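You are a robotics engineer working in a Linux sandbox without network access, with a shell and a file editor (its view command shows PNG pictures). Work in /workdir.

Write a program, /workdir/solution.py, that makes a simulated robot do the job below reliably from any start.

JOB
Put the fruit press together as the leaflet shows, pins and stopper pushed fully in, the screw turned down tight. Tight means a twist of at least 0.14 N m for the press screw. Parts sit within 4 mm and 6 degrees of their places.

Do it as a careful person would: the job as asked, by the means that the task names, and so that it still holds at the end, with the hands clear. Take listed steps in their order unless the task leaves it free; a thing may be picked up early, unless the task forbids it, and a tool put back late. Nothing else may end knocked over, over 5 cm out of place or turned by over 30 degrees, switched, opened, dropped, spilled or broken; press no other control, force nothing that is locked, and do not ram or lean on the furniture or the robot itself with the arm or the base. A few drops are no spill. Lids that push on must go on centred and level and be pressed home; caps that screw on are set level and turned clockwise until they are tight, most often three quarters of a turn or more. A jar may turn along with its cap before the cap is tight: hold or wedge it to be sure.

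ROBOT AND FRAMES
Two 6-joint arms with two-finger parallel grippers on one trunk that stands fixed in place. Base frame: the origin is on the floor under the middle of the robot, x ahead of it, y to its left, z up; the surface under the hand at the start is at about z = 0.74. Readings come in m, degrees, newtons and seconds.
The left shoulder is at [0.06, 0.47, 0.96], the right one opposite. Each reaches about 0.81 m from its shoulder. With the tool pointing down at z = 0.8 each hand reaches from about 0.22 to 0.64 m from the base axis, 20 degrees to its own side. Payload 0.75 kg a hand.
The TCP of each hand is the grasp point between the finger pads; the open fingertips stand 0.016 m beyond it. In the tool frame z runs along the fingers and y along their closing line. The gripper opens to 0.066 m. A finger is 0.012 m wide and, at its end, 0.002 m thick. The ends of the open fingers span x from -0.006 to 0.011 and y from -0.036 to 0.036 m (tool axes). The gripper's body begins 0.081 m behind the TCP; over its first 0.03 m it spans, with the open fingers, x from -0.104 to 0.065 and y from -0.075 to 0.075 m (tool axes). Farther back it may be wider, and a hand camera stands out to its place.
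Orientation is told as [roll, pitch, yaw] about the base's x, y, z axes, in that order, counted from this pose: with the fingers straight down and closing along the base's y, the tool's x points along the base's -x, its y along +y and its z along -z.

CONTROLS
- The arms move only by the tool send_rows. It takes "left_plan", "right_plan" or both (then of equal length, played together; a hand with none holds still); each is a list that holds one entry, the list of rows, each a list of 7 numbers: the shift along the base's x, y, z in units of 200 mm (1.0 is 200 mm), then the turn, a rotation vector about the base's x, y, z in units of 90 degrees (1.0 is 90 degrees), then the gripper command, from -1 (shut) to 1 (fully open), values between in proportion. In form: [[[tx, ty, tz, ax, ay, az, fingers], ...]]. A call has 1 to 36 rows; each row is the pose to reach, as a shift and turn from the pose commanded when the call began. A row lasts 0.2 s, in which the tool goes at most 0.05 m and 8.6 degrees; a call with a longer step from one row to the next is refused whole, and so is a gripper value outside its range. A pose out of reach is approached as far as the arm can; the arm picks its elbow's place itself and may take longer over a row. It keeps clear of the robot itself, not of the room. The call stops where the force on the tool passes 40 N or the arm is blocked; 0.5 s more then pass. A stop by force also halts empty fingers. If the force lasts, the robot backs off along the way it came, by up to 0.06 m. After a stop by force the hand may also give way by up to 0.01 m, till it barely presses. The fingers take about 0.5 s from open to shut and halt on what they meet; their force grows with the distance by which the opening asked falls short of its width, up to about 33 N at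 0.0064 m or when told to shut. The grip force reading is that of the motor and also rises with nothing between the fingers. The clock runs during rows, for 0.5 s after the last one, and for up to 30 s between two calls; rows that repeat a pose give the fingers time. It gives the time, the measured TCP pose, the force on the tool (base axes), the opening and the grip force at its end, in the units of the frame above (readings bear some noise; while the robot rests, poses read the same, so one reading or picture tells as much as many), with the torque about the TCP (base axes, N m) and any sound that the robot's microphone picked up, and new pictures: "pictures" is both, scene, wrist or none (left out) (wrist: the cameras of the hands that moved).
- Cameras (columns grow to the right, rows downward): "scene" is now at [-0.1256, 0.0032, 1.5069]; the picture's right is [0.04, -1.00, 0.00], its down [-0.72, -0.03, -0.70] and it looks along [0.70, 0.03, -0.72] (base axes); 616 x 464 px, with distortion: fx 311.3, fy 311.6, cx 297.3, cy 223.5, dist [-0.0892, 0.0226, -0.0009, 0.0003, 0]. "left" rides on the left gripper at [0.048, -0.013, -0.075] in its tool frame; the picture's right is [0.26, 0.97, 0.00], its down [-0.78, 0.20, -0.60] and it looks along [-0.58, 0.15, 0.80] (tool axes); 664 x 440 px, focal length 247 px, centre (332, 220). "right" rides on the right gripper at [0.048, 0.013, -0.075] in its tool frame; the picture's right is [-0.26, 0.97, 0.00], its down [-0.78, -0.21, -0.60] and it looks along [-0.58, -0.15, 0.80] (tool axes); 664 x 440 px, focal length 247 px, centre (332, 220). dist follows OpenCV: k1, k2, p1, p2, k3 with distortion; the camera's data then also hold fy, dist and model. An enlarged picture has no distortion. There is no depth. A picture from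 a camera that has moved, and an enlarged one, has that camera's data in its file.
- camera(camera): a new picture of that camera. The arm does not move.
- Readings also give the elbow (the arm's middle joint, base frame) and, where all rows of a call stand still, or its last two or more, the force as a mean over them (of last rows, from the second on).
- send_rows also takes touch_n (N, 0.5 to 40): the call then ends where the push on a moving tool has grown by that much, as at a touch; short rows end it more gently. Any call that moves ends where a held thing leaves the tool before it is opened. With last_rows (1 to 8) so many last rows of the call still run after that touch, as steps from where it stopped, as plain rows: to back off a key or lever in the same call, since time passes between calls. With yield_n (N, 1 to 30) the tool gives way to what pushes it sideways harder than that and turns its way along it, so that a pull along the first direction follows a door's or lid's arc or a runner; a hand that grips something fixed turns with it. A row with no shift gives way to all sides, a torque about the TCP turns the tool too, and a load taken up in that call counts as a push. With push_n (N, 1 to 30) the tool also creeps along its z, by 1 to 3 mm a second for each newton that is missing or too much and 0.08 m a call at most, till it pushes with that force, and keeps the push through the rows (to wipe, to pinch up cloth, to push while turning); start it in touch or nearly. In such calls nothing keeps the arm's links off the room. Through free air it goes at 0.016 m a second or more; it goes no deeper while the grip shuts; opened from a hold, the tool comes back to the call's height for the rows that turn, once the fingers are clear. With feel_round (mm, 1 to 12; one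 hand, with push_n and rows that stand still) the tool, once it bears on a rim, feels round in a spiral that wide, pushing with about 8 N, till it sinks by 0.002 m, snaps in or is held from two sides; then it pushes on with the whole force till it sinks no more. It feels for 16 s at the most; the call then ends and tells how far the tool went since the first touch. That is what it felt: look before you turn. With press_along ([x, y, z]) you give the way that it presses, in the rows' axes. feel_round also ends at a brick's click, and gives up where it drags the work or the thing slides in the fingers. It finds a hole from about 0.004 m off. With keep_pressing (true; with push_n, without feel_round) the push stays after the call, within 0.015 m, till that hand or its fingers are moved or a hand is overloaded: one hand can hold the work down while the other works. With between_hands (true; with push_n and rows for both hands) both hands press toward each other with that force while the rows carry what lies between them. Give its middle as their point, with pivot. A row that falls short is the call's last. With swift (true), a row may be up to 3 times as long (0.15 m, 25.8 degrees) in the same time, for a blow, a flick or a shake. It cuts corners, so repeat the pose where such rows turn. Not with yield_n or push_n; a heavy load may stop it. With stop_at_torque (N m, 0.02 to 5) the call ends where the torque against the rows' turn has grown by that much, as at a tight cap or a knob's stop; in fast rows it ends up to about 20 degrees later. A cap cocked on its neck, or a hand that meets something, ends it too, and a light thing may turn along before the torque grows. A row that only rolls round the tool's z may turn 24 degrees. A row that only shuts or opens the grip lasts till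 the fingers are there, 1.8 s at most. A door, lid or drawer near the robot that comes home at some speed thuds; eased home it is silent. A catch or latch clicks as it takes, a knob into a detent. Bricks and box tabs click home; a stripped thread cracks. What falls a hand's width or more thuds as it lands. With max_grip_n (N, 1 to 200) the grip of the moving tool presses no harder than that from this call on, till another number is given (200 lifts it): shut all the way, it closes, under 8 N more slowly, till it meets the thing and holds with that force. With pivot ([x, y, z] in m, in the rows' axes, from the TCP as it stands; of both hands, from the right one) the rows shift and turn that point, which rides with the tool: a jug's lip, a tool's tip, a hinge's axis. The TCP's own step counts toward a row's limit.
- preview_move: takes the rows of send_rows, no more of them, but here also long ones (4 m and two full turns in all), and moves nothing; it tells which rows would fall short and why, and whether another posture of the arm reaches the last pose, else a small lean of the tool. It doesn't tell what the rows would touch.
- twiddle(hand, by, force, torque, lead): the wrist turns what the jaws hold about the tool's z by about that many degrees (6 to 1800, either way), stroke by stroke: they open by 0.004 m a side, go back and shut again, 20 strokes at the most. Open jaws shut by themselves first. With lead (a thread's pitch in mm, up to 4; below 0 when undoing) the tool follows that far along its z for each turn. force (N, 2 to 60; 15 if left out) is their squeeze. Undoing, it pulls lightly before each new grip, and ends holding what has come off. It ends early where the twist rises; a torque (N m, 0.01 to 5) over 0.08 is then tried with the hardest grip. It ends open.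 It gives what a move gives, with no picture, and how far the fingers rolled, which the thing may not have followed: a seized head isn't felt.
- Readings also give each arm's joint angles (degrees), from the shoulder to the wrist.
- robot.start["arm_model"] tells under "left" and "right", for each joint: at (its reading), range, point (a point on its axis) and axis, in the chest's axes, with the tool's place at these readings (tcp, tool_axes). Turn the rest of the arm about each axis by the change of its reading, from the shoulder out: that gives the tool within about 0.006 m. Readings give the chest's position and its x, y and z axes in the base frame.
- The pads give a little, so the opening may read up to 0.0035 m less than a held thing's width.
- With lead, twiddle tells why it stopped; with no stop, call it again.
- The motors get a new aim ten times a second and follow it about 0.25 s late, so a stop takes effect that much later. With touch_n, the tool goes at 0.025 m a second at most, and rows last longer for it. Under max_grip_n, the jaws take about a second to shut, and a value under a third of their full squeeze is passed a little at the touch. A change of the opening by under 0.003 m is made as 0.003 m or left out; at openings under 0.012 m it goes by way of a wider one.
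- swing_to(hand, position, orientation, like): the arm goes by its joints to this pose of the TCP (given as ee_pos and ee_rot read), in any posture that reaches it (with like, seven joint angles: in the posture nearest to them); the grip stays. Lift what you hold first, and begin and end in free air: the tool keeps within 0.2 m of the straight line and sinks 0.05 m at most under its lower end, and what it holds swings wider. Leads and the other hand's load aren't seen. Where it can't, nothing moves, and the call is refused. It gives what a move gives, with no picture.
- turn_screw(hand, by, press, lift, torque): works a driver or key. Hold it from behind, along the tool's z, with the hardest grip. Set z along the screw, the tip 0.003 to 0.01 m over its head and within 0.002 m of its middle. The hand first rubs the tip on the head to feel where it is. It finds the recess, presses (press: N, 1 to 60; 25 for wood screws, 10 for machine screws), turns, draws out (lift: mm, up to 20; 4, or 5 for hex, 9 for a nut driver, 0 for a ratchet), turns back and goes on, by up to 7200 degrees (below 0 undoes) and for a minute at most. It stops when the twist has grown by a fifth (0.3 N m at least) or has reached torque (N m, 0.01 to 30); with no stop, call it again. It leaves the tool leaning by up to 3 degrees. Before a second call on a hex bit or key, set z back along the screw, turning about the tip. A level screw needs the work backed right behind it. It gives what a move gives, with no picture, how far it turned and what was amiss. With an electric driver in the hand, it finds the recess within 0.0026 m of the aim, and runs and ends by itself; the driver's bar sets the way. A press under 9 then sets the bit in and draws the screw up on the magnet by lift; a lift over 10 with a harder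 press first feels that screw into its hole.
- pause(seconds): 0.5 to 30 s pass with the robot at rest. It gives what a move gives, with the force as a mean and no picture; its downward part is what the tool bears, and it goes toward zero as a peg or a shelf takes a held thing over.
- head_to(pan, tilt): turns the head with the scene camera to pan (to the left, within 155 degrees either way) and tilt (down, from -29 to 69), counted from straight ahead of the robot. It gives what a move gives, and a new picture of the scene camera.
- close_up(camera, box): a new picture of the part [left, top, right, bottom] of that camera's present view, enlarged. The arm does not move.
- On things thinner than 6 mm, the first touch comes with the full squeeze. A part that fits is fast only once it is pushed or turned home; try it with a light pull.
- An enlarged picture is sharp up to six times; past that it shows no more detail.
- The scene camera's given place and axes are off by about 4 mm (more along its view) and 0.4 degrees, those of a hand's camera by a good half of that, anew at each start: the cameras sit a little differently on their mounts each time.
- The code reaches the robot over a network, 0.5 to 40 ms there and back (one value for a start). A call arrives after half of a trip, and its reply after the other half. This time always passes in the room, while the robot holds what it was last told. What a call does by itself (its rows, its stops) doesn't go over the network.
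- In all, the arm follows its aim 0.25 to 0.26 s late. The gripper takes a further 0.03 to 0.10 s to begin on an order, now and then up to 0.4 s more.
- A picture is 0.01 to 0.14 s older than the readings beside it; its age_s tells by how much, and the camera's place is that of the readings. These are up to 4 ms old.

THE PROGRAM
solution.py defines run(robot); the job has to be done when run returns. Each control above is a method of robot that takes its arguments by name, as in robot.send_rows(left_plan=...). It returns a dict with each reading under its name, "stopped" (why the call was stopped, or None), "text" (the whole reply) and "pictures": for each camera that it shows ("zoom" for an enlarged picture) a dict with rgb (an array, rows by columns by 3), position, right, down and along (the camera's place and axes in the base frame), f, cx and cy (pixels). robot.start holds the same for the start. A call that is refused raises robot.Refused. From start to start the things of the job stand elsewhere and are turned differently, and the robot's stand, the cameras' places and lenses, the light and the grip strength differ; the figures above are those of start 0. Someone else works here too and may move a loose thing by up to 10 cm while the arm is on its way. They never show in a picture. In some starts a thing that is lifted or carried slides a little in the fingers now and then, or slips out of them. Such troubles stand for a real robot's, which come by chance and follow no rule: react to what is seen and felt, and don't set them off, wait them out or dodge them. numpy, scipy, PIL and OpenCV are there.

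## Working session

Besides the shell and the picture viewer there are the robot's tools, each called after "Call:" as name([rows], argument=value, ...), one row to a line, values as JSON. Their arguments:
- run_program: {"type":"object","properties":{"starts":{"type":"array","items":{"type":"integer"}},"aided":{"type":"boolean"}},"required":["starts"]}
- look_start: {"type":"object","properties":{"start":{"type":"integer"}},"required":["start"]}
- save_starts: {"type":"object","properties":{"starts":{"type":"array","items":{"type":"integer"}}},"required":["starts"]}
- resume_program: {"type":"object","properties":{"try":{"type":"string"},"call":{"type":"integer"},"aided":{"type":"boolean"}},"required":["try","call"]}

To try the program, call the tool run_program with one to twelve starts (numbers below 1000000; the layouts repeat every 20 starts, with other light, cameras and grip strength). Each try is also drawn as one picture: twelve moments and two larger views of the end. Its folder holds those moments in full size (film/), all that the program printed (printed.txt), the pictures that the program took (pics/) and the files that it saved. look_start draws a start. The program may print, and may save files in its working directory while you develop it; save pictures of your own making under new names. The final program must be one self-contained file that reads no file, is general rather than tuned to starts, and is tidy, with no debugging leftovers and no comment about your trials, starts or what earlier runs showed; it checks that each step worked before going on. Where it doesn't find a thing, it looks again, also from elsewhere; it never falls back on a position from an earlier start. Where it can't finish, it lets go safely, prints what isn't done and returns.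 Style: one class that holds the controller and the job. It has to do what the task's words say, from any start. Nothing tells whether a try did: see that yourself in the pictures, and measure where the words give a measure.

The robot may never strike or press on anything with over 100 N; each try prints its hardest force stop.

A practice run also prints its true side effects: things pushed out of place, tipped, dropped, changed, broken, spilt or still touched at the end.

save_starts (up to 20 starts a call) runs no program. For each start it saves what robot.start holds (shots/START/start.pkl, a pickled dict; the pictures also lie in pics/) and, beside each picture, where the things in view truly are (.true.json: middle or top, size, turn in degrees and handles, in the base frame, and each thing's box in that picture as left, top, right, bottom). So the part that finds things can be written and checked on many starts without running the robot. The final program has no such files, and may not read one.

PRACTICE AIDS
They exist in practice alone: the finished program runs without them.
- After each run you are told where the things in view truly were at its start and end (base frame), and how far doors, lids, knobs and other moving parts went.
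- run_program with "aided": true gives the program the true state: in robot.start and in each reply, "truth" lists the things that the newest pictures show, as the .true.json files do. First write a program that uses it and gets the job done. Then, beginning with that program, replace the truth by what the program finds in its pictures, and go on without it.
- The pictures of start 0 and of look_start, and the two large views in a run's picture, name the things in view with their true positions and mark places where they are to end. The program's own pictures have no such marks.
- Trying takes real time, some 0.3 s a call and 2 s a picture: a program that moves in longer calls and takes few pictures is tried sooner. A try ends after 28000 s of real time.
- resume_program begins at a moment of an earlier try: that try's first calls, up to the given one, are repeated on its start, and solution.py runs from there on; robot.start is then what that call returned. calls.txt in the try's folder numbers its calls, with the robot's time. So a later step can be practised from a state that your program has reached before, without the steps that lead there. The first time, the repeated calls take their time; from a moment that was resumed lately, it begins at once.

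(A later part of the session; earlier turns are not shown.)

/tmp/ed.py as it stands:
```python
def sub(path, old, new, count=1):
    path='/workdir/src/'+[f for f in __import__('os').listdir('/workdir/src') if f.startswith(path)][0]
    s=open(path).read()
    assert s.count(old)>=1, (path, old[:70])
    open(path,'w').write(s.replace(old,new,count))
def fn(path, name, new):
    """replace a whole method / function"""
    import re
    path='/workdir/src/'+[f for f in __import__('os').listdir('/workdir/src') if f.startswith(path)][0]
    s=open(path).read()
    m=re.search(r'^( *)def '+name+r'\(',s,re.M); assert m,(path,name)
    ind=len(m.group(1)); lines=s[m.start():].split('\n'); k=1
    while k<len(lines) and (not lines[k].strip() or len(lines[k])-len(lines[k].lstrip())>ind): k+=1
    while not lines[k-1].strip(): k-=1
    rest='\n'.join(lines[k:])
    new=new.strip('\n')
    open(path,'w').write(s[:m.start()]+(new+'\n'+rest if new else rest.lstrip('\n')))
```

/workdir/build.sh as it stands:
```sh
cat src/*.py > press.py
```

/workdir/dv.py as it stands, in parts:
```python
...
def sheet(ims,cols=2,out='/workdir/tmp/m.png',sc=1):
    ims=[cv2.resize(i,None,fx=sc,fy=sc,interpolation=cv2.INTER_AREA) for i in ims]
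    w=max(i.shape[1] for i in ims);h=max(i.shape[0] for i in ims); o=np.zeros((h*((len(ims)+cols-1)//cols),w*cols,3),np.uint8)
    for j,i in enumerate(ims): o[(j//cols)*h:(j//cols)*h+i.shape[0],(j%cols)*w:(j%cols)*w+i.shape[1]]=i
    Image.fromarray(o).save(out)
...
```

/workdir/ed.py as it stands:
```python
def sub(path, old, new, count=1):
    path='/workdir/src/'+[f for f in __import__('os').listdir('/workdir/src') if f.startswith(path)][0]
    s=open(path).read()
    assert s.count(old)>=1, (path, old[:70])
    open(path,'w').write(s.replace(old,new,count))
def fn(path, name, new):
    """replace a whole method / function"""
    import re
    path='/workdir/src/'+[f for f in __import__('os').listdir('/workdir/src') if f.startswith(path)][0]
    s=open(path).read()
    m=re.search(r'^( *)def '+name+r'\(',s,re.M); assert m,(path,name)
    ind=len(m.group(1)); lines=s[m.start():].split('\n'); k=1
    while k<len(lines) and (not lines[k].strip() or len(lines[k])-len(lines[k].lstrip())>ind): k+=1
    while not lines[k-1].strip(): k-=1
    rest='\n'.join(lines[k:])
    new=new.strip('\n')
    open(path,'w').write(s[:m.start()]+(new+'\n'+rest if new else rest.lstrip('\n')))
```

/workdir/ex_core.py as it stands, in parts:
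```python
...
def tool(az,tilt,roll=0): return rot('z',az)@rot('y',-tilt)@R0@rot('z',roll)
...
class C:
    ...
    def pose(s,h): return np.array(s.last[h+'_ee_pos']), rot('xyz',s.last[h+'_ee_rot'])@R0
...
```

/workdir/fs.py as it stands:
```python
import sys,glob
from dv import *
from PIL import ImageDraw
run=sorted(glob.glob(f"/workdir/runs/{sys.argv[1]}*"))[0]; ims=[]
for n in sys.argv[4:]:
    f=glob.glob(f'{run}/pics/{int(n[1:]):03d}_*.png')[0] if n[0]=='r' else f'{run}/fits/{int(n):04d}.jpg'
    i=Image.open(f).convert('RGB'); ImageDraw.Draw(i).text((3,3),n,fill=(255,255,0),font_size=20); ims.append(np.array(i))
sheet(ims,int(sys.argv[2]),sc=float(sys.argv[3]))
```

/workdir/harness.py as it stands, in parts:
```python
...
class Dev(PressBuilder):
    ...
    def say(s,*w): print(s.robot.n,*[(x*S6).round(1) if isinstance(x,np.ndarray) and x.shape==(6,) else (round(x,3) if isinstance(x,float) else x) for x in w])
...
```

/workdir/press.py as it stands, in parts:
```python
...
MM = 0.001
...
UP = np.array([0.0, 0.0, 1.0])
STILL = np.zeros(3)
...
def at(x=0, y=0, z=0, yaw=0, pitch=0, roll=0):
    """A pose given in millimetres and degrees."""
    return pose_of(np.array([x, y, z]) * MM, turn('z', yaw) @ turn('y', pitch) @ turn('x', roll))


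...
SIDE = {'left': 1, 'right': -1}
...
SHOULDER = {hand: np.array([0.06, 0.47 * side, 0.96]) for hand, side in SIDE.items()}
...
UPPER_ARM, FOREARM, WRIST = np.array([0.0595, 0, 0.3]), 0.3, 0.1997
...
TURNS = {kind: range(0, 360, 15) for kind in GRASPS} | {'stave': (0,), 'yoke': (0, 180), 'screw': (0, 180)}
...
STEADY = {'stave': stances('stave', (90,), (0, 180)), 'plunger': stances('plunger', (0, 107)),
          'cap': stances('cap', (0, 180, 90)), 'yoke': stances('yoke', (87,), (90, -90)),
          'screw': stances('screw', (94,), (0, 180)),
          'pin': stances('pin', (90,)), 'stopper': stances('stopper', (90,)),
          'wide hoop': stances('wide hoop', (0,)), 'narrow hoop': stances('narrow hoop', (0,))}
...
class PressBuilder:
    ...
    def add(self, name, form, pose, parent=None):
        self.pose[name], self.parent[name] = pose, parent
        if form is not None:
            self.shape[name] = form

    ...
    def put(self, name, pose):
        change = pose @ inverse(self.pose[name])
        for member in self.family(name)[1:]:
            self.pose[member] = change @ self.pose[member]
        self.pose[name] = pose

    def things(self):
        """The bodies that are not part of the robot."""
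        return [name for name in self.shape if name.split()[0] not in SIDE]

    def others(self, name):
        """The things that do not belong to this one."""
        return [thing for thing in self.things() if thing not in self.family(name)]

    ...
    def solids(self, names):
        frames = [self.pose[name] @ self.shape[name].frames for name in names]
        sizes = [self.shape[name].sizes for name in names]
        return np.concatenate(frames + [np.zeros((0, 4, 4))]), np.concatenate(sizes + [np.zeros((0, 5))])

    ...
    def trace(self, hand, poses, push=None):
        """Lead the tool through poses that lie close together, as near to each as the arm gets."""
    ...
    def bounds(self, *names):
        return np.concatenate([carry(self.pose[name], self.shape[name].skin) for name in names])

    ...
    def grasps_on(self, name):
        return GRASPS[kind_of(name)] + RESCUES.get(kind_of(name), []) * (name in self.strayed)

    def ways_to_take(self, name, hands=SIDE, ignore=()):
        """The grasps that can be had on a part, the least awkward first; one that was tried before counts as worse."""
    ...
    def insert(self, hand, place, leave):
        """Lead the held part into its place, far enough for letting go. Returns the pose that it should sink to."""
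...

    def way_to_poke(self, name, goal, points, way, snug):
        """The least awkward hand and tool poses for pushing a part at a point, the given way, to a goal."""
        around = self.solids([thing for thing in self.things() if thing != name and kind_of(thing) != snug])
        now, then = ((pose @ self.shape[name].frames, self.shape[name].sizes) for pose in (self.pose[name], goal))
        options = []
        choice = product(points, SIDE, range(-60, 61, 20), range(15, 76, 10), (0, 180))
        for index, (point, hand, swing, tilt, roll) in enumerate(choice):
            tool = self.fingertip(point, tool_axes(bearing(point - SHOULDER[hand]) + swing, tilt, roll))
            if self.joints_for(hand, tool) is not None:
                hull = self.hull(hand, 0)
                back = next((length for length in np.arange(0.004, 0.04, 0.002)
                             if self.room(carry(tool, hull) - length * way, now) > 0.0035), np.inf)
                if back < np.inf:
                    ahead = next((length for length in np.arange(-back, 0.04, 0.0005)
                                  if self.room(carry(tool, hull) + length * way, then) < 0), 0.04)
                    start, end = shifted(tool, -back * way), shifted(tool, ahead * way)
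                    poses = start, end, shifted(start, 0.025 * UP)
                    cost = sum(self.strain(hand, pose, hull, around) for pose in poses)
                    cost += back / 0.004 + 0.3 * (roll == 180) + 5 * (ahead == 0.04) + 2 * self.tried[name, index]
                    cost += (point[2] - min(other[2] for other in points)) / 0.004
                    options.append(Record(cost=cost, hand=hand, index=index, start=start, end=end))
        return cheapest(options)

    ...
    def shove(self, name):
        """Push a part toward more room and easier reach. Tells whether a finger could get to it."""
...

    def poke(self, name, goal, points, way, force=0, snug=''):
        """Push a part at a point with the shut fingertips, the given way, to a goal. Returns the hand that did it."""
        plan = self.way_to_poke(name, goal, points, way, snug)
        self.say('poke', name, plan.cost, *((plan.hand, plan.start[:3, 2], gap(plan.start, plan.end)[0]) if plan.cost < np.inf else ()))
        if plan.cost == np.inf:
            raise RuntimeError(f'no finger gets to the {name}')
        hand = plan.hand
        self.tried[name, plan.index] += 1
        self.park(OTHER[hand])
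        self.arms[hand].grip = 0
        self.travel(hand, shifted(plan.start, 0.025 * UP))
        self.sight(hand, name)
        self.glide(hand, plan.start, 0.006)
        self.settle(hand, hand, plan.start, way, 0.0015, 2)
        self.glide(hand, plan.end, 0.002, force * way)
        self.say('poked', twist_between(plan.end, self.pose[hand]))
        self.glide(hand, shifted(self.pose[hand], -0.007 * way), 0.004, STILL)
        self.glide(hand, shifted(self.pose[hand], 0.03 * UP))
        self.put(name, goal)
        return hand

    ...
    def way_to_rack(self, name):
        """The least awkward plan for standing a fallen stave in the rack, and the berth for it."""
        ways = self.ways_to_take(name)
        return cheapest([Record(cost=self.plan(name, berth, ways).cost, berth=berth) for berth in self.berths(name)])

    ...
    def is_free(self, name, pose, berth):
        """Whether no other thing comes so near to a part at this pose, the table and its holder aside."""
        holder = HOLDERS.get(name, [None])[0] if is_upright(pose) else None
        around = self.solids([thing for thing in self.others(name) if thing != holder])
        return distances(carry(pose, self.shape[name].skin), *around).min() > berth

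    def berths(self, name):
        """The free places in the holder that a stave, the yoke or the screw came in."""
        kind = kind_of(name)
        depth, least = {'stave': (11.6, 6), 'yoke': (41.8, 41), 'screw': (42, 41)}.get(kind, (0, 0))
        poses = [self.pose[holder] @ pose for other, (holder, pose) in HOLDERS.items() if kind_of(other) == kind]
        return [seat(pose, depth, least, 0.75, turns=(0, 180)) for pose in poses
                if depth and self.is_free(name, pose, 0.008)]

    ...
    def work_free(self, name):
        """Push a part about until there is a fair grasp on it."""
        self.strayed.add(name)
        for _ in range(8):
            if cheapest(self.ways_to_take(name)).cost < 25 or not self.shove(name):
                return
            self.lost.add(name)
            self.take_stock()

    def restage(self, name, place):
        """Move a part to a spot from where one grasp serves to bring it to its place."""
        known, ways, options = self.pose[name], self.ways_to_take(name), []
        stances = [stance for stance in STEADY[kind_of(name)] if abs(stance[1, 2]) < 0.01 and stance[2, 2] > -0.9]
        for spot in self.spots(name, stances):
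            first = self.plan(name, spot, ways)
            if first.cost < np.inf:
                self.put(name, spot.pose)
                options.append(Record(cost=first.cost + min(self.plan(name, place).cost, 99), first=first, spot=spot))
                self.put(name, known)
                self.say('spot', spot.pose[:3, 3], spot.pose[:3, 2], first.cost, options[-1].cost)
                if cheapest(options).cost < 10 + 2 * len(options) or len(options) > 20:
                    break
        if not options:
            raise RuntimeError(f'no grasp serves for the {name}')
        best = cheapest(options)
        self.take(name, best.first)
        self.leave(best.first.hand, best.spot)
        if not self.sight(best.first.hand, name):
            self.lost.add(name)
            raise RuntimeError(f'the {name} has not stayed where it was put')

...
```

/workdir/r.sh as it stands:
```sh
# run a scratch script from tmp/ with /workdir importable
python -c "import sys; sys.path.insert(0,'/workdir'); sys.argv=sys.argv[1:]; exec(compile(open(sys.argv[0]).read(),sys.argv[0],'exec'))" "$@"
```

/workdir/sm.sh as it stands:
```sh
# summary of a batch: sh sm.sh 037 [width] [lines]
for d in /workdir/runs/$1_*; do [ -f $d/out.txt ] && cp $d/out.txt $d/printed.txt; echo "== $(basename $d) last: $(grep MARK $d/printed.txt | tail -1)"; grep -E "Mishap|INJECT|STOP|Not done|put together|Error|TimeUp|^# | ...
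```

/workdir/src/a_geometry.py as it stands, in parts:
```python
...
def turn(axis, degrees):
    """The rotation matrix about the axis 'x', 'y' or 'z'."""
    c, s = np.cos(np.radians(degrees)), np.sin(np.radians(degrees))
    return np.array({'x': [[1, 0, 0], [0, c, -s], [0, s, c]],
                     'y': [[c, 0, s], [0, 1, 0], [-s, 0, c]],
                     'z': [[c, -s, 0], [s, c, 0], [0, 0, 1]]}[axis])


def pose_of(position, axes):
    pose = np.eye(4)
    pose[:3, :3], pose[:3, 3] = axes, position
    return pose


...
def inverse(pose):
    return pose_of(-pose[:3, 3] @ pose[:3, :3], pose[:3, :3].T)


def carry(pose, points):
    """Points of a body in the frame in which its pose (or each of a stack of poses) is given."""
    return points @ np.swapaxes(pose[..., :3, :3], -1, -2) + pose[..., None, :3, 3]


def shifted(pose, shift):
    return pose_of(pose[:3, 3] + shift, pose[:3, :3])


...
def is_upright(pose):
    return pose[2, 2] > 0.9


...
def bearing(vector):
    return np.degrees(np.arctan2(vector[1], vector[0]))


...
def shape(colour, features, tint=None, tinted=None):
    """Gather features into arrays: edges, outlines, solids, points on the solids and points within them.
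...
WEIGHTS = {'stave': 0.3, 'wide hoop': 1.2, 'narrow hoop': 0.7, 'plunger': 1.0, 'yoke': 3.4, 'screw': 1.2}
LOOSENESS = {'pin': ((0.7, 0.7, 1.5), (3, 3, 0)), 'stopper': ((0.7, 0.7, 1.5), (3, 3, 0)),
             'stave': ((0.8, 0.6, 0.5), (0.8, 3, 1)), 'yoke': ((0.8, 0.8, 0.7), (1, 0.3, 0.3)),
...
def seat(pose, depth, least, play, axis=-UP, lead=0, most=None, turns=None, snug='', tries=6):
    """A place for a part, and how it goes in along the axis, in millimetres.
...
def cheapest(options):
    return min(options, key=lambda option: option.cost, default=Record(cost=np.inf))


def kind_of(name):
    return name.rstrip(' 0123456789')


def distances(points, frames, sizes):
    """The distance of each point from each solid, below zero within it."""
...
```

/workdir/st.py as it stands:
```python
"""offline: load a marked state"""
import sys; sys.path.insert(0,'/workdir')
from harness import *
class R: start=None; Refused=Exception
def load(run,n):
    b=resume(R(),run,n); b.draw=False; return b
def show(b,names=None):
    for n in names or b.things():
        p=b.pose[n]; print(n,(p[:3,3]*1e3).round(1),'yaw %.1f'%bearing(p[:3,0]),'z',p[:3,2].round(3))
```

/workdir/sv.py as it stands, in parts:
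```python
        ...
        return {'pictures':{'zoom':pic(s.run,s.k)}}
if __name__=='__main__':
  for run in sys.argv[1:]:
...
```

```bash
cd /workdir; for d in runs/053_*; do echo "== $d"; grep -E "Mishap|INJECT|STOP|Not done|put together|Error|TimeUp|poke [a-z]|recognise.* 0\.[5-9][0-9]* 0|stood up|shove|>> " $d/out.txt | grep -v "^# [13] " | sed 's/stopped in row//; s/; the commanded pose.*//' | awk '/>> /{print $1,$2,$3,$4,$5,$6; next}{print}' | cut -c1-125; done
```

```text
== runs/053_start81
44 >> stave 3 left 1.146
77 >> stave 4 left 2.585
88 INJECT stave 4 row 3 [0.69 0.44 0.83]
Mishap: the stave 4 has slipped out of the fingers.
107 recognise stave 4 0.921 0.77/10 0.91/82 0.85/36 [0.71 0.45 0.74] [ 0.54 -0.84  0.02]
107 >> stave 5 left 1.562
139 >> stave 1 left 6.506
172 >> stave 6 left 2.387
184 INJECT stave 6 row 4 [0.66 0.4  0.85]
Mishap: the stave 6 has slipped out of the fingers.
200 recognise stave 6 0.875 0.92/83 0.69/64 0.92/70 [0.66 0.4  0.76] [ 0. -0.  1.]
200 >> stave 6 left 1.026
232 >> stave 7 left 3.099
262 >> stave 2 left 11.622
273 INJECT stave 2 row 2 [0.64 0.3  0.82]
Mishap: the stave 2 has slipped out of the fingers.
289 recognise stave 2 0.847 0.90/85 0.63/64 0.90/78 [0.63 0.3  0.76] [ 0. -0.  1.]
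289 >> stave 2 left 13.021
322 >> stave 0 left 0.405
334 INJECT stave 0 row 3 [0.65 0.46 0.83]
Mishap: the stave 0 has slipped out of the fingers.
360 recognise stave 0 0.952 0.93/92 0.93/81 0.93/69 [0.64 0.52 0.75] [ 0.94 -0.34 -0.  ]
383 >> stave 0 left 10.023
413 stood up stave 0 [-0. -0.  1.]
413 >> stave 0 left 0.59
446 shove stave 4 0.589 [0.75 0.42 0.75] [-0.46 -0.89  0.  ]
446 poke stave 4 21.589 left [ 0.71 -0.05 -0.71] 48.0
471 recognise stave 4 0.885 0.78/78 0.93/79 0.86/25 [0.7  0.42 0.75] [ 0.55 -0.84 -0.  ]
471 shove stave 4 0.532 [0.73 0.41 0.75] [-1.   -0.06  0.  ]
471 poke stave 4 11.289 left [ 0.68  0.18 -0.71] 40.0
499 recognise stave 4 0.934 0.89/85 0.94/79 0.86/19 [0.7  0.42 0.75] [ 0.36 -0.93 -0.  ]
499 shove stave 4 0.626 [0.7  0.42 0.75] [-0.15 -0.99  0.  ]
499 poke stave 4 3.082 left [ 0.42 -0.03 -0.91] 18.5
522 recognise stave 4 0.907 0.86/82 0.90/82 0.86/18 [0.71 0.41 0.75] [ 0.33 -0.95 -0.01]
522 shove stave 4 0.624 [0.74 0.3  0.75] [0.65 0.76 0.  ]
522 poke stave 4 5.878 left [ 0.59 -0.39 -0.71] 15.5
545 recognise stave 4 0.904 0.85/76 0.90/82 0.87/20 [0.7  0.42 0.75] [ 0.41 -0.91 -0.  ]
545 shove stave 4 0.621 [0.73 0.31 0.75] [0.1 1.  0. ]
545 poke stave 4 4.302 left [ 0.56 -0.13 -0.82] 45.0
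568 recognise stave 4 0.675 0.62/70 0.68/73 0.66/23 [0.69 0.44 0.75] [ 0.58 -0.81 -0.  ]
568 shove stave 4 0.559 [0.72 0.43 0.75] [-1.   -0.09  0.  ]
568 poke stave 4 9.09 left [ 0.65 -0.29 -0.71] 21.0
603 recognise stave 4 0.907 0.82/78 0.93/79 0.89/25 [0.7  0.43 0.75] [ 0.6 -0.8 -0. ]
603 shove stave 4 0.532 [0.73 0.42 0.75] [-0.99 -0.12  0.  ]
603 poke stave 4 13.033 left [ 0.68  0.19 -0.71] 41.5
630 recognise stave 4 0.915 0.84/74 0.93/79 0.87/20 [0.7  0.43 0.75] [ 0.43 -0.9  -0.  ]
630 shove stave 4 0.624 [0.72 0.42 0.75] [-0.08 -1.    0.  ]
630 poke stave 4 5.887 left [ 0.52 -0.24 -0.82] 16.5
654 recognise stave 4 0.912 0.90/77 0.88/79 0.83/20 [0.7  0.41 0.75] [ 0.44 -0.9  -0.  ]
654 shove stave 4 0.576 [0.76 0.32 0.75] [0.07 1.   0.  ]
654 poke stave 4 19.743 left [ 0.69 -0.15 -0.71] 32.0
681 recognise stave 4 0.915 0.84/78 0.93/79 0.88/22 [0.7  0.43 0.75] [ 0.46 -0.89 -0.  ]
Mishap: no grasp serves for the stave 4.
Mishap: no grasp serves for the stave 4.
Mishap: no grasp serves for the stave 4.
Mishap: no grasp serves for the stave 4.
Not done: stave 4, wide hoop, narrow hoop, plunger, cap, yoke, pin 0, pin 1, screw, stopper, tightening the screw
== runs/053_start83
44 >> stave 3 left 1.002
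56 INJECT stave 3 row 11 [0.64 0.11 0.83]
Mishap: the stave 3 has slipped out of the fingers.
76 recognise stave 3 0.896 0.65/19 0.94/79 0.79/25 [0.72 0.11 0.74] [-0.01  1.    0.03]
76 >> stave 2 left 1.002
108 >> stave 4 left 1.544
140 >> stave 0 left 2.105
172 >> stave 5 left 1.922
183 INJECT stave 5 row 6 [0.7  0.47 0.89]
Mishap: the stave 5 has slipped out of the fingers.
202 recognise stave 5 0.41 0.26/100 0.64/89 0.30/68 [0.73 0.52 0.75] [-0.19  0.98 -0.03]
209 recognise stave 5 0.334 0.48/92 0.21/80 0.28/66 [0.72 0.63 0.75] [ 0.21 -0.98 -0.02]
216 recognise stave 5 0.383 0.56/91 0.18/80 0.35/56 [0.71 0.63 0.76] [ 0.38 -0.91 -0.16]
227 recognise stave 5 0.67 0.83/94 0.33/83 0.80/70 [0.73 0.52 0.76] [-0.17  0.99 -0.02]
227 >> stave 6 left 1.968
238 INJECT stave 6 row 12 [0.56 0.29 0.8 ]
Mishap: the stave 6 has slipped out of the fingers.
257 recognise stave 6 0.924 0.91/89 0.95/79 0.84/75 [0.54 0.3  0.76] [ 1.   0.1 -0. ]
257 >> stave 7 left 2.389
268 INJECT stave 7 row 4 [0.68 0.26 0.87]
Mishap: the stave 7 has slipped out of the fingers.
287 recognise stave 7 0.788 0.76/30 0.81/86 0.40/11 [0.68 0.27 0.75] [ 0.99 -0.02  0.13]
287 >> stave 1 left 0.691
320 >> stave 6 left 9.148
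352 stood up stave 6 [0. 0. 1.]
352 >> stave 6 left 2.432
383 shove stave 3 0.638 [0.7  0.16 0.75] [ 0.5  -0.86  0.  ]
383 poke stave 3 6.127 left [ 0.49 -0.51 -0.71] 0.0
410 recognise stave 3 0.727 0.59/18 0.73/77 0.40/2 [0.71 0.11 0.74] [-0.01  1.    0.02]
410 shove stave 3 0.673 [0.7  0.16 0.75] [ 0.5  -0.86  0.  ]
410 poke stave 3 7.642 left [ 0.49 -0.51 -0.71] 0.0
437 recognise stave 3 0.894 0.71/17 0.90/78 0.40/2 [0.72 0.11 0.74] [-0.01  1.    0.03]
437 shove stave 3 0.698 [0.7  0.16 0.75] [ 0.51 -0.86  0.  ]
437 poke stave 3 10.229 left [ 0.49 -0.51 -0.71] 0.0
463 recognise stave 3 0.849 0.65/16 0.87/77 0.25/1 [0.72 0.11 0.74] [-0.01  1.    0.04]
Mishap: no grasp serves for the stave 3.
Mishap: no grasp serves for the stave 3.
Mishap: no grasp serves for the stave 3.
Mishap: no grasp serves for the stave 3.
Not done: stave 3, stave 5, stave 7, wide hoop, narrow hoop, plunger, cap, yoke, pin 0, pin 1, screw, stopper, tightening the
== runs/053_start86
44 >> stave 3 left 1.072
76 >> stave 4 left 2.061
106 >> stave 1 left 4.551
138 >> stave 5 left 2.375
167 >> stave 7 left 2.834
179 INJECT stave 7 row 4 [0.67 0.2  0.8 ]
Mishap: the stave 7 has slipped out of the fingers.
198 recognise stave 7 0.514 0.00/0 0.52/61 0.40/16 [0.69 0.19 0.77] [ 0.31 -0.95 -0.07]
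198 >> stave 6 left 3.659
208 INJECT stave 6 row 2 [0.67 0.29 0.78]
Mishap: the stave 6 has slipped out of the fingers.
227 recognise stave 6 0.884 0.92/45 0.82/80 0.77/10 [0.71 0.28 0.75] [-0.04  1.    0.  ]
227 >> stave 2 left 3.29
239 INJECT stave 2 row 12 [0.73 0.22 0.94]
Mishap: the stave 2 has slipped out of the fingers.
261 recognise stave 2 0.763 0.91/88 0.77/88 0.81/16 [0.71 0.24 0.76] [-0.55  0.84  0.05]
261 >> stave 2 left 4.956
291 stood up stave 2 [-0. -0.  1.]
291 >> stave 0 left 7.638
302 INJECT stave 0 row 8 [0.73 0.35 0.91]
Mishap: the stave 0 has slipped out of the fingers.
Not done: stave 0, stave 2, stave 6, stave 7, wide hoop, narrow hoop, plunger, cap, yoke, pin 0, pin 1, screw, stopper, tight
== runs/053_start87
44 >> stave 3 left 1.033
54 INJECT stave 3 row 5 [0.63 0.23 0.8 ]
Mishap: the stave 3 has slipped out of the fingers.
74 recognise stave 3 0.885 0.80/77 0.94/71 0.85/75 [0.61 0.23 0.77] [-0.98 -0.04 -0.17]
74 >> stave 3 left 2.3
109 stood up stave 3 [-0. -0.  1.]
109 >> stave 2 left 1.046
120 INJECT stave 2 row 5 [0.62 0.31 0.91]
Mishap: the stave 2 has slipped out of the fingers.
139 recognise stave 2 0.887 0.89/84 0.83/74 0.88/77 [0.57 0.31 0.75] [-0.89  0.46  0.  ]
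139 >> stave 0 left 0.029
151 INJECT stave 0 row 8 [0.61 0.42 0.92]
Mishap: the stave 0 has slipped out of the fingers.
173 recognise stave 0 0.87 0.81/86 0.90/78 0.84/89 [0.58 0.41 0.75] [-0.95 -0.32  0.08]
173 >> stave 0 left 5.22
206 stood up stave 0 [-0.01 -0.    1.  ]
206 >> stave 1 left 0.175
238 >> stave 4 left 1.625
270 >> stave 3 left 2.426
299 >> stave 5 left 1.979
329 >> stave 7 left 2.286
362 >> stave 6 left 10.277
372 INJECT stave 6 row 11 [0.65 0.42 0.98]
Mishap: the stave 6 has slipped out of the fingers.
391 recognise stave 6 0.926 0.89/90 0.94/67 0.89/92 [0.6  0.41 0.76] [-0.98 -0.13 -0.15]
391 >> stave 6 left 2.795
424 stood up stave 6 [-0. -0.  1.]
Mishap: no grasp serves for the stave 2.
453 >> stave 2 left 19.587
483 stood up stave 2 [-0. -0.  1.]
Mishap: no grasp serves for the stave 0.
Mishap: no grasp serves for the stave 0.
Not done: stave 0, stave 2, stave 6, wide hoop, narrow hoop, plunger, cap, yoke, pin 0, pin 1, screw, stopper, tightening the
```

```bash
cd /workdir && mkdir -p old/src_053 && cp src/*.py old/src_053/ && sed -n 1,135p src/a_geometry.py
```

```text
"""Put the fruit press together with two soft arms.

Every thing is known by its shape. Its place, and the true place of each hand, is found by fitting
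the edges of these shapes to the pictures. Poses are 4 x 4 matrices in the base frame, in metres.
"""
from collections import Counter
from contextlib import suppress
from itertools import chain, product
from types import SimpleNamespace as Record

import cv2
import numpy as np
from scipy.optimize import linear_sum_assignment
from scipy.spatial.transform import Rotation

MM = 0.001
TABLE = 0.74
UP = np.array([0.0, 0.0, 1.0])
STILL = np.zeros(3)
CELL = 0.003
BANDS = [np.array([0.52, y, TABLE]) for y in (-0.34, 0.03, 0.4)]


# ---------------------------------------------------------------- poses

def turn(axis, degrees):
    """The rotation matrix about the axis 'x', 'y' or 'z'."""
    c, s = np.cos(np.radians(degrees)), np.sin(np.radians(degrees))
    return np.array({'x': [[1, 0, 0], [0, c, -s], [0, s, c]],
                     'y': [[c, 0, s], [0, 1, 0], [-s, 0, c]],
                     'z': [[c, -s, 0], [s, c, 0], [0, 0, 1]]}[axis])


def pose_of(position, axes):
    pose = np.eye(4)
    pose[:3, :3], pose[:3, 3] = axes, position
    return pose


def at(x=0, y=0, z=0, yaw=0, pitch=0, roll=0):
    """A pose given in millimetres and degrees."""
    return pose_of(np.array([x, y, z]) * MM, turn('z', yaw) @ turn('y', pitch) @ turn('x', roll))


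def inverse(pose):
    return pose_of(-pose[:3, 3] @ pose[:3, :3], pose[:3, :3].T)


def carry(pose, points):
    """Points of a body in the frame in which its pose (or each of a stack of poses) is given."""
    return points @ np.swapaxes(pose[..., :3, :3], -1, -2) + pose[..., None, :3, 3]


def shifted(pose, shift):
    return pose_of(pose[:3, 3] + shift, pose[:3, :3])


def twisted(pose, twist):
    """The pose shifted by twist[:3] and turned about its own origin by twist[3:], in base axes."""
    return pose_of(pose[:3, 3] + twist[:3], Rotation.from_rotvec(twist[3:]).as_matrix() @ pose[:3, :3])


def twist_between(start, end):
    rotation = Rotation.from_matrix(end[:3, :3] @ start[:3, :3].T).as_rotvec()
    return np.r_[end[:3, 3] - start[:3, 3], rotation]


def gap(start, end):
    """How far two poses are apart, in millimetres and degrees."""
    twist = twist_between(start, end)
    return np.linalg.norm(twist[:3]) / MM, np.degrees(np.linalg.norm(twist[3:]))


def spread(shift, angle, axes=np.eye(3)):
    """The twists by which a pose is uncertain, as columns; given in millimetres and degrees."""
    sizes = np.r_[np.broadcast_to(shift, 3) * MM, np.radians(np.broadcast_to(angle, 3))]
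    return (np.kron(np.eye(2), axes) * sizes)[:, sizes > 0]


def is_upright(pose):
    return pose[2, 2] > 0.9


def unit(vector):
    return np.asarray(vector) / np.linalg.norm(vector)


def bearing(vector):
    return np.degrees(np.arctan2(vector[1], vector[0]))


def wrapped(degrees, period=360):
    return (degrees + period / 2) % period - period / 2


# ---------------------------------------------------------------- arms

SIDE = {'left': 1, 'right': -1}
OTHER = {'left': 'right', 'right': 'left'}
SHOULDER = {hand: np.array([0.06, 0.47 * side, 0.96]) for hand, side in SIDE.items()}
JOINT_SIGNS = {hand: np.array([-side, 1, 1, -side, 1, -side]) for hand, side in SIDE.items()}
UPPER_ARM, FOREARM, WRIST = np.array([0.0595, 0, 0.3]), 0.3, 0.1997
FINGERS_DOWN = np.diag([-1.0, 1.0, -1.0])
STIFFNESS = np.array([160, 170, 300, 42, 70, 14])
JOINT_RANGE = np.array([(-170, -100, 16, -171, 4, -172), (170, 67, 170, 171, 122, 172)])
OPEN = 0.066


def tool_axes(heading, tilt, roll=0):
    """The tool, tilted from straight down toward a heading; at a roll of zero its camera is underneath."""
    return turn('z', heading) @ turn('y', -tilt) @ FINGERS_DOWN @ turn('z', roll)


def links(hand, joints):
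    """The frames of the six links and of the tool, for joint angles in degrees."""
    upper = turn('z', joints[0]) @ turn('y', joints[1])
    fore = upper @ turn('y', joints[2] - 90)
    rolled = fore @ turn('x', joints[3])
    bent = rolled @ turn('y', joints[4])
    tool = bent @ turn('x', joints[5]) @ turn('y', 90)
    elbow = SHOULDER[hand] + upper @ UPPER_ARM
    wrist = elbow + FOREARM * fore[:, 0]
    return Record(tool=pose_of(wrist + WRIST * tool[:, 2], tool), upper=pose_of(SHOULDER[hand], upper),
                  fore=pose_of(elbow, fore), pivots=np.array([SHOULDER[hand]] * 2 + [elbow] + [wrist] * 3),
                  axes=np.array([UP, upper[:, 1], upper[:, 1], fore[:, 0], rolled[:, 1], tool[:, 2]]))


def jacobian(arm, point=None):
    """The twist of the tool, or of a point that rides on it, for a turn of one degree in each joint."""
    point = arm.tool[:3, 3] if point is None else point
    return np.radians(np.c_[np.cross(arm.axes, point - arm.pivots), arm.axes].T)


def solve_arm(hand, pose):
    """The joint angles for a pose of the tool, the wrist always bent the same way; None if it is out of reach."""
```

```bash
cd /workdir && cat > tmp/e1.py <<'EOF'
from ed import *
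fn('f','shoves','''    def drags(self, name):
        """Ways to drag a part along the table with a finger on its top: where, by what shift, and how it then moves."""
        points, around = self.bounds(name), self.solids(self.others(name))
        middle, least = points.mean(axis=0), min(self.room(points, around), 0) - 0.001
        levers = (points - middle) * (1, 1, 0)
        along, inertia = levers @ np.linalg.svd(levers, full_matrices=False)[2][0], (levers ** 2).sum(axis=1).mean()
        for share, heading in product((-0.75, -0.4, 0, 0.4, 0.75), range(0, 360, 30)):
            strip = points[np.argsort(abs(along - share * np.ptp(along) / 2))[:len(points) // 8]]
            top = strip[strip[:, 2] > strip[:, 2].max() - 0.0015].mean(axis=0)
            step, move = turn('z', heading) @ (0.008, 0, 0), np.eye(4)
            for count in range(1, 10):
                hitch = pose_of(top + (count - 1) * step, np.eye(3))
                lever = (hitch[:3, 3] - carry(move, middle[None])[0]) * (1, 1, 0)
                swing = np.degrees(np.cross(lever, step)[2] / (inertia + lever @ lever))
                moves = (shifted(hitch, step) @ at(yaw=swing + more) @ inverse(hitch) @ move
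                         for more in (0, 3, -3, 6, -6))
                move = next((move for move in moves if self.room(carry(move, points), around) > least), None)
                if move is None:
                    break
                if count % 2:
                    yield top, count * step, move
''')
fn('f','shove','''    def drag(self, name):
        """Drag a part to where there is more room for a grasp and less far to reach. Tells whether that was tried."""
        ways = [(self.pose[name] @ at(yaw=yaw) @ grasp.pose, grasp.opening)
                for grasp in self.grasps_on(name) for yaw in TURNS[kind_of(name)]]
        probes = [carry(tool, OUTLINE + np.sign(OUTLINE) * (0, opening / 2, 0)) for tool, opening in ways
                  if abs(tool[2, 1]) < 0.2 and tool[2, 2] < -0.4]
        if not probes:
            return False
        around, hubs = self.solids(self.others(name)), np.array([SHOULDER[hand] + 0.15 * UP for hand in SIDE])

        def bother(move):
            points = carry(move, np.array(probes))
            reach = np.linalg.norm(points[:, :1] - hubs, axis=2).min(axis=1)
            room = distances(points.reshape(-1, 3), *around).min(axis=1).reshape(len(points), -1).min(axis=1)
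            return (np.maximum(reach, 0.54) + 2 * np.clip(0.008 - room, 0, 0.02)).min()

        now, options = bother(np.eye(4)), []
        for top, shift, move in self.drags(name):
            if min(np.linalg.norm(np.array([top, top + shift])[:, :2] - hub[:2], axis=1).max() for hub in hubs) < 0.72:
                key = name, *np.round(top / 0.02), round(bearing(shift))
                cost = bother(move) + 0.05 * np.linalg.norm(shift) + 0.01 * self.tried[key]
                options.append(Record(cost=cost, key=key, top=top, shift=shift, move=move))
        for option in sorted(options, key=lambda option: option.cost)[:40]:
            push = name, self.pose[name], [option.top], -UP
            if option.cost < now - 0.002 and self.way_to_poke(*push, '', option.shift).cost < 30:
                self.say('drag', name, now, option.cost, option.top * 1e3, option.shift * 1e3, (option.move @ self.pose[name])[:3, 3] * 1e3, (option.move @ self.pose[name])[:3, 2])
                self.tried[option.key] += 1
                self.poke(*push, 3, '', option.shift)
                self.put(name, option.move @ self.pose[name])
                return True
        return False
''')
sub('f','''    def way_to_poke(self, name, goal, points, way, snug):''','''    def way_to_poke(self, name, goal, points, way, snug, drag):''')
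sub('f','''poses = start, end, shifted(start, 0.025 * UP)''','''poses = start, shifted(end, drag), shifted(start, 0.025 * UP)''')
sub('f','''    def poke(self, name, goal, points, way, force=0, snug=''):
        """Push a part at a point with the shut fingertips, the given way, to a goal. Returns the hand that did it."""
        plan = self.way_to_poke(name, goal, points, way, snug)''','''    def poke(self, name, goal, points, way, force=0, snug='', drag=STILL):
        """Push a part at a point with the shut fingertips, the given way, to a goal, and then drag it by a shift.

        Returns the hand that did it.
        """
        plan = self.way_to_poke(name, goal, points, way, snug, drag)''')
sub('f','''        self.say('poked',''','''        if drag.any():
            shares = np.r_[0, 0, np.linspace(0, 1, int(np.linalg.norm(drag) / 0.004) + 2)]
            self.trace(hand, [shifted(plan.end, share * drag) for share in shares], force * way)
        self.say('poked',''')
sub('a','''LOOSENESS = {''','''OUTLINE = MM * np.array([(0, 0, -WRIST / MM)] + [(x, side * y, z) for side in (1, -1) for x, y, z in (
    (-1, 2, 15), (9, 2, 15), (-6, 8, 0), (12, 8, 0), (-15, 18, -25), (17, 18, -25), (0, 45, -81))])
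LOOSENESS = {''')
sub('g','''        """Push a part about until there is a fair grasp on it."""''','''        """Drag a part about until there is a fair grasp on it."""''')
sub('g','''cost < 25 or not self.shove(name)''','''cost < 20 or not self.drag(name)''')
sub('g','''        return [seat(pose, depth, least, 0.75, turns=(0, 180)) for pose in poses
                if depth and self.is_free(name, pose, 0.008)]''','''        return [seat(pose @ at(yaw=yaw), depth, least, 0.75, turns=(0,)) for pose in poses for yaw in (0, 180)
                if depth and self.is_free(name, pose, 0.008)]''')
sub('g','''        stances = [stance for stance in STEADY[kind_of(name)] if abs(stance[1, 2]) < 0.01 and stance[2, 2] > -0.9]
''','''        stances = [stance for stance in STEADY[kind_of(name)] if abs(stance[1, 2]) < 0.01 and stance[2, 2] > -0.9]
        if kind_of(name) == 'stave':
            stances = [at(yaw=yaw) for yaw in range(0, 360, 45)]
''')
EOF
sh r.sh tmp/e1.py; sh build.sh; for r in 81 83 86 87; do grep -E "MARK (ready|mishap)" runs/053_start$r/out.txt | awk '{printf "%s ",$4}'; echo; done
cat > tmp/t1.py <<'EOF'
from st import *
import time
def sim(b,name):
    b.poke=lambda *a:b.say('  poke',b.way_to_poke(*a[:4],'',a[6]).cost)
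    b.strayed.add(name)
    for k in range(5):
        t=time.time(); c=cheapest(b.ways_to_take(name)).cost; print(name,b.pose[name][:3,3].round(3),b.pose[name][:3,2].round(2),'take',round(c,1))
        if c<20: print('   to rack',b.way_to_rack(name).cost); break
        if not b.drag(name): print('   no drag'); break
        print('   t',round(time.time()-t))
def clear(b,keep):
    for n in b.things():
        if kind_of(n)=='stave' and n not in b.done and n not in keep and is_upright(b.pose[n]): b.parent[n]=None; b.put(n,at())
if __name__=='__main__':
    b=load('053_start81',360); clear(b,[]); sim(b,'stave 4')
    b=load('053_start83',287); clear(b,[])
    for n in ('stave 7','stave 5','stave 3'): sim(b,n); b.put(n,at())
    b=load('053_start86',227); clear(b,[])
    for n in ('stave 6','stave 7'): sim(b,n); b.put(n,at())
EOF
sh r.sh tmp/t1.py
```

```text
44 89 107 185 200 274 289 335 360 681 685 685 688 688 691 691 
44 57 76 184 227 239 257 269 287 463 471 471 474 474 477 477 
44 180 198 209 227 240 261 303 
44 55 74 121 139 152 173 373 391 448 453 514 519 552 
stave 4 [0.71 0.45 0.74] [ 0.54 -0.84  0.02] take inf
360 drag stave 4 0.631 0.559 [743.58 439.86 753.31] [-48.5 -28.    0. ] [665.31 402.05 745.  ] [ 0.94 -0.33  0.02]
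360   poke 2.455
   t 15
stave 4 [0.67 0.4  0.74] [ 0.94 -0.33  0.02] take 6.8
   to rack inf
stave 7 [0.68 0.27 0.75] [ 0.99 -0.02  0.13] take 7.4
   to rack inf
stave 5 [0.72 0.52 0.76] [-0.17  0.99 -0.02] take inf
   no drag
stave 3 [0.72 0.11 0.74] [-0.01  1.    0.03] take inf
287 drag stave 3 0.703 0.576 [706.89 224.18 754.34] [-62.35 -36.     0.  ] [734.35 121.66 744.21] [-0.75  0.66  0.03]
287   poke 2.415
   t 11
stave 3 [0.73 0.12 0.74] [-0.75  0.66  0.03] take inf
287 drag stave 3 0.573 0.562 [664.53 174.9  753.58] [-24.   0.   0.] [716.02 130.06 744.21] [-0.82  0.57  0.03]
287   poke 2.5
   t 10
stave 3 [0.72 0.13 0.74] [-0.82  0.57  0.03] take inf
   no drag
stave 6 [0.71 0.28 0.75] [-0.04  1.    0.  ] take inf
227 drag stave 6 0.674 0.641 [725.11 309.72 754.08] [28.  48.5  0. ] [745.9  327.57 746.29] [-0.41  0.91  0.  ]
227   poke 2.751
   t 12
stave 6 [0.75 0.33 0.75] [-0.41  0.91  0.  ] take inf
227 drag stave 6 0.638 0.627 [753.11 358.22 754.08] [ 0. 72.  0.] [748.25 399.11 746.29] [-0.48  0.88  0.  ]
227   poke 3.345
   t 11
stave 6 [0.75 0.4  0.75] [-0.48  0.88  0.  ] take 4.8
   to rack 4.830048139302303
stave 7 [0.69 0.19 0.77] [ 0.31 -0.95 -0.07] take 11.9
   to rack inf
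```

```bash
cd /workdir && cat > tmp/t2.py <<'EOF'
from st import *
sys.path.insert(0,'tmp')
from t1 import clear
def rooms(b,name):
    P=b.bounds(name)
    print(name,'table',(P[:,2].min()-TABLE).round(4),{n:round(d,4) for n in b.others(name) if (d:=distances(P,*b.solids([n])).min())<0.02})
b=load('053_start81',360); clear(b,[]); rooms(b,'stave 4'); print(b.others('stave 4'), b.parent['stave 4'])
b=load('053_start83',287); clear(b,[])
for n in ('stave 7','stave 5','stave 3'): rooms(b,n)
EOF
sh r.sh tmp/t2.py; grep -n "def others" -A6 src/b_vision.py; grep -n "def solids" -A8 src/b_vision.py
```

```text
stave 4 table -0.0016 {'rack': np.float64(0.0147), 'stave 0': np.float64(0.0055), 'leaflet': np.float64(-0.0186)}
['trunk', 'base', 'rack', 'stand', 'block', 'cradle', 'plunger', 'cap', 'wide hoop', 'narrow hoop', 'stave 0', 'stave 1', 'stave 2', 'stave 3', 'stave 5', 'stave 6', 'stave 7', 'yoke', 'screw', 'pin 0', 'pin 1', 'stopper', 'leaflet'] None
stave 7 table 0.0013 {'rack': np.float64(-0.0026), 'stave 3': np.float64(0.0174), 'leaflet': np.float64(-0.0184)}
stave 5 table -0.0009 {}
stave 3 table -0.0024 {'base': np.float64(0.0029), 'rack': np.float64(0.0194), 'stave 7': np.float64(0.0173)}
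51:    def others(self, name):
52-        """The things that do not belong to this one."""
53-        return [thing for thing in self.things() if thing not in self.family(name)]
54-
55-    def visible(self, name):
56-        """Those of a body's family that have edges to see."""
57-        return [member for member in self.family(name) if member in self.shape and len(self.shape[member].points)]
59:    def solids(self, names):
60-        frames = [self.pose[name] @ self.shape[name].frames for name in names]
61-        sizes = [self.shape[name].sizes for name in names]
62-        return np.concatenate(frames + [np.zeros((0, 4, 4))]), np.concatenate(sizes + [np.zeros((0, 5))])
63-
64-    def outline(self, name, eye):
65-        """Points on the edges of a body as seen from the eye, and the step along the edge at each."""
66-        form, pose = self.shape[name], self.pose[name]
67-        points, steps = [carry(pose, form.points)], [form.steps @ pose[:3, :3].T]
```

```bash
cd /workdir && ls shots | tr '\n' ' '; python fs.py 053_start81 2 0.9 466 468 470 471 2>&1 | tail -1; ls runs/053_start81/fits | grep -E "^04(6[3-9]|7[01]).*jpg" | tr '\n' ' '
```

```text
0 1 10 11 12 13 14 15 16 17 18 19 2 3 4 5 6 7 8 9 FileNotFoundError: [Errno 2] No such file or directory: '/workdir/runs/053_start81/fits/0470.jpg'
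0464.jpg 0465.jpg 0466.jpg 0468.jpg 0469.jpg 0471.jpg 
```

```bash
cd /workdir && python fs.py 053_start81 2 0.9 464 465 466 469
```

```text
(no output)
```

View /workdir/tmp/m.png

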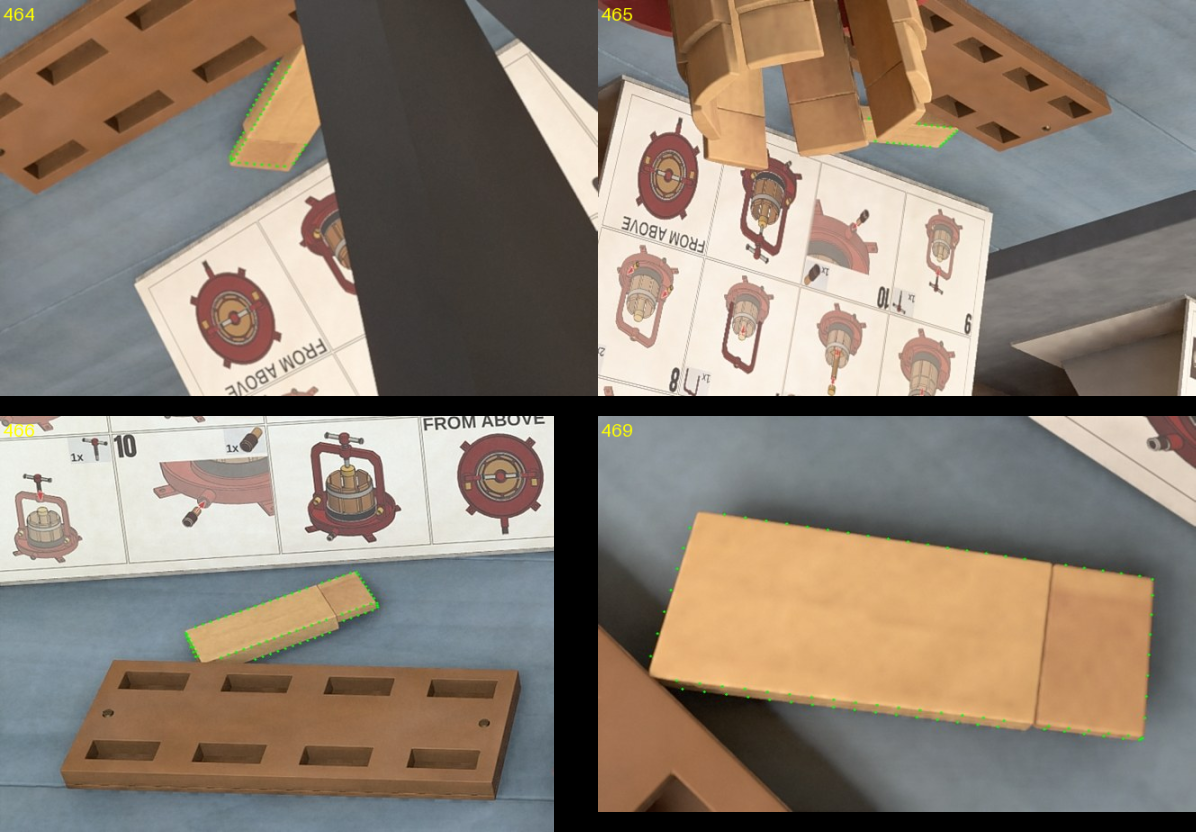

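```bash
cd /workdir && cat > tmp/t2.py <<'EOF'
import pickle,numpy as np,cv2
from dv import sheet
ims=[]
for k in range(20):
    s=pickle.load(open(f'shots/{k}/start.pkl','rb')); p=s['pictures']['scene']
    xs=np.arange(0.95,0.6,-0.002); ys=np.arange(0.75,0.0,-0.002)
    P=np.stack(np.meshgrid(xs,ys,indexing='ij'),-1); P=np.dstack([P,np.full(P.shape[:2],0.74)])
    R=np.array([p['right'],p['down'],p['along']]); C=(P.reshape(-1,3)-p['position'])@R.T
    K=np.array([[p['f'],0,p['cx']],[0,p.get('fy',p['f']),p['cy']],[0,0,1]])
    uv=cv2.projectPoints(C,np.zeros(3),np.zeros(3),K,np.array(p.get('dist',[0]*5),float))[0].reshape(*P.shape[:2],2).astype(np.float32)
    im=cv2.remap(np.array(p['rgb']),uv[...,0],uv[...,1],cv2.INTER_LINEAR)
    for x,c in((0.76,(255,0,0)),(0.80,(0,255,0)),(0.84,(255,255,0))): im[int((0.95-x)/0.002),::3]=c
    cv2.putText(im,str(k),(4,14),0,.5,(0,255,255),1); ims.append(im)
sheet(ims,4,sc=0.85)
EOF
sh r.sh tmp/t2.py
```

```text
(no output)
```

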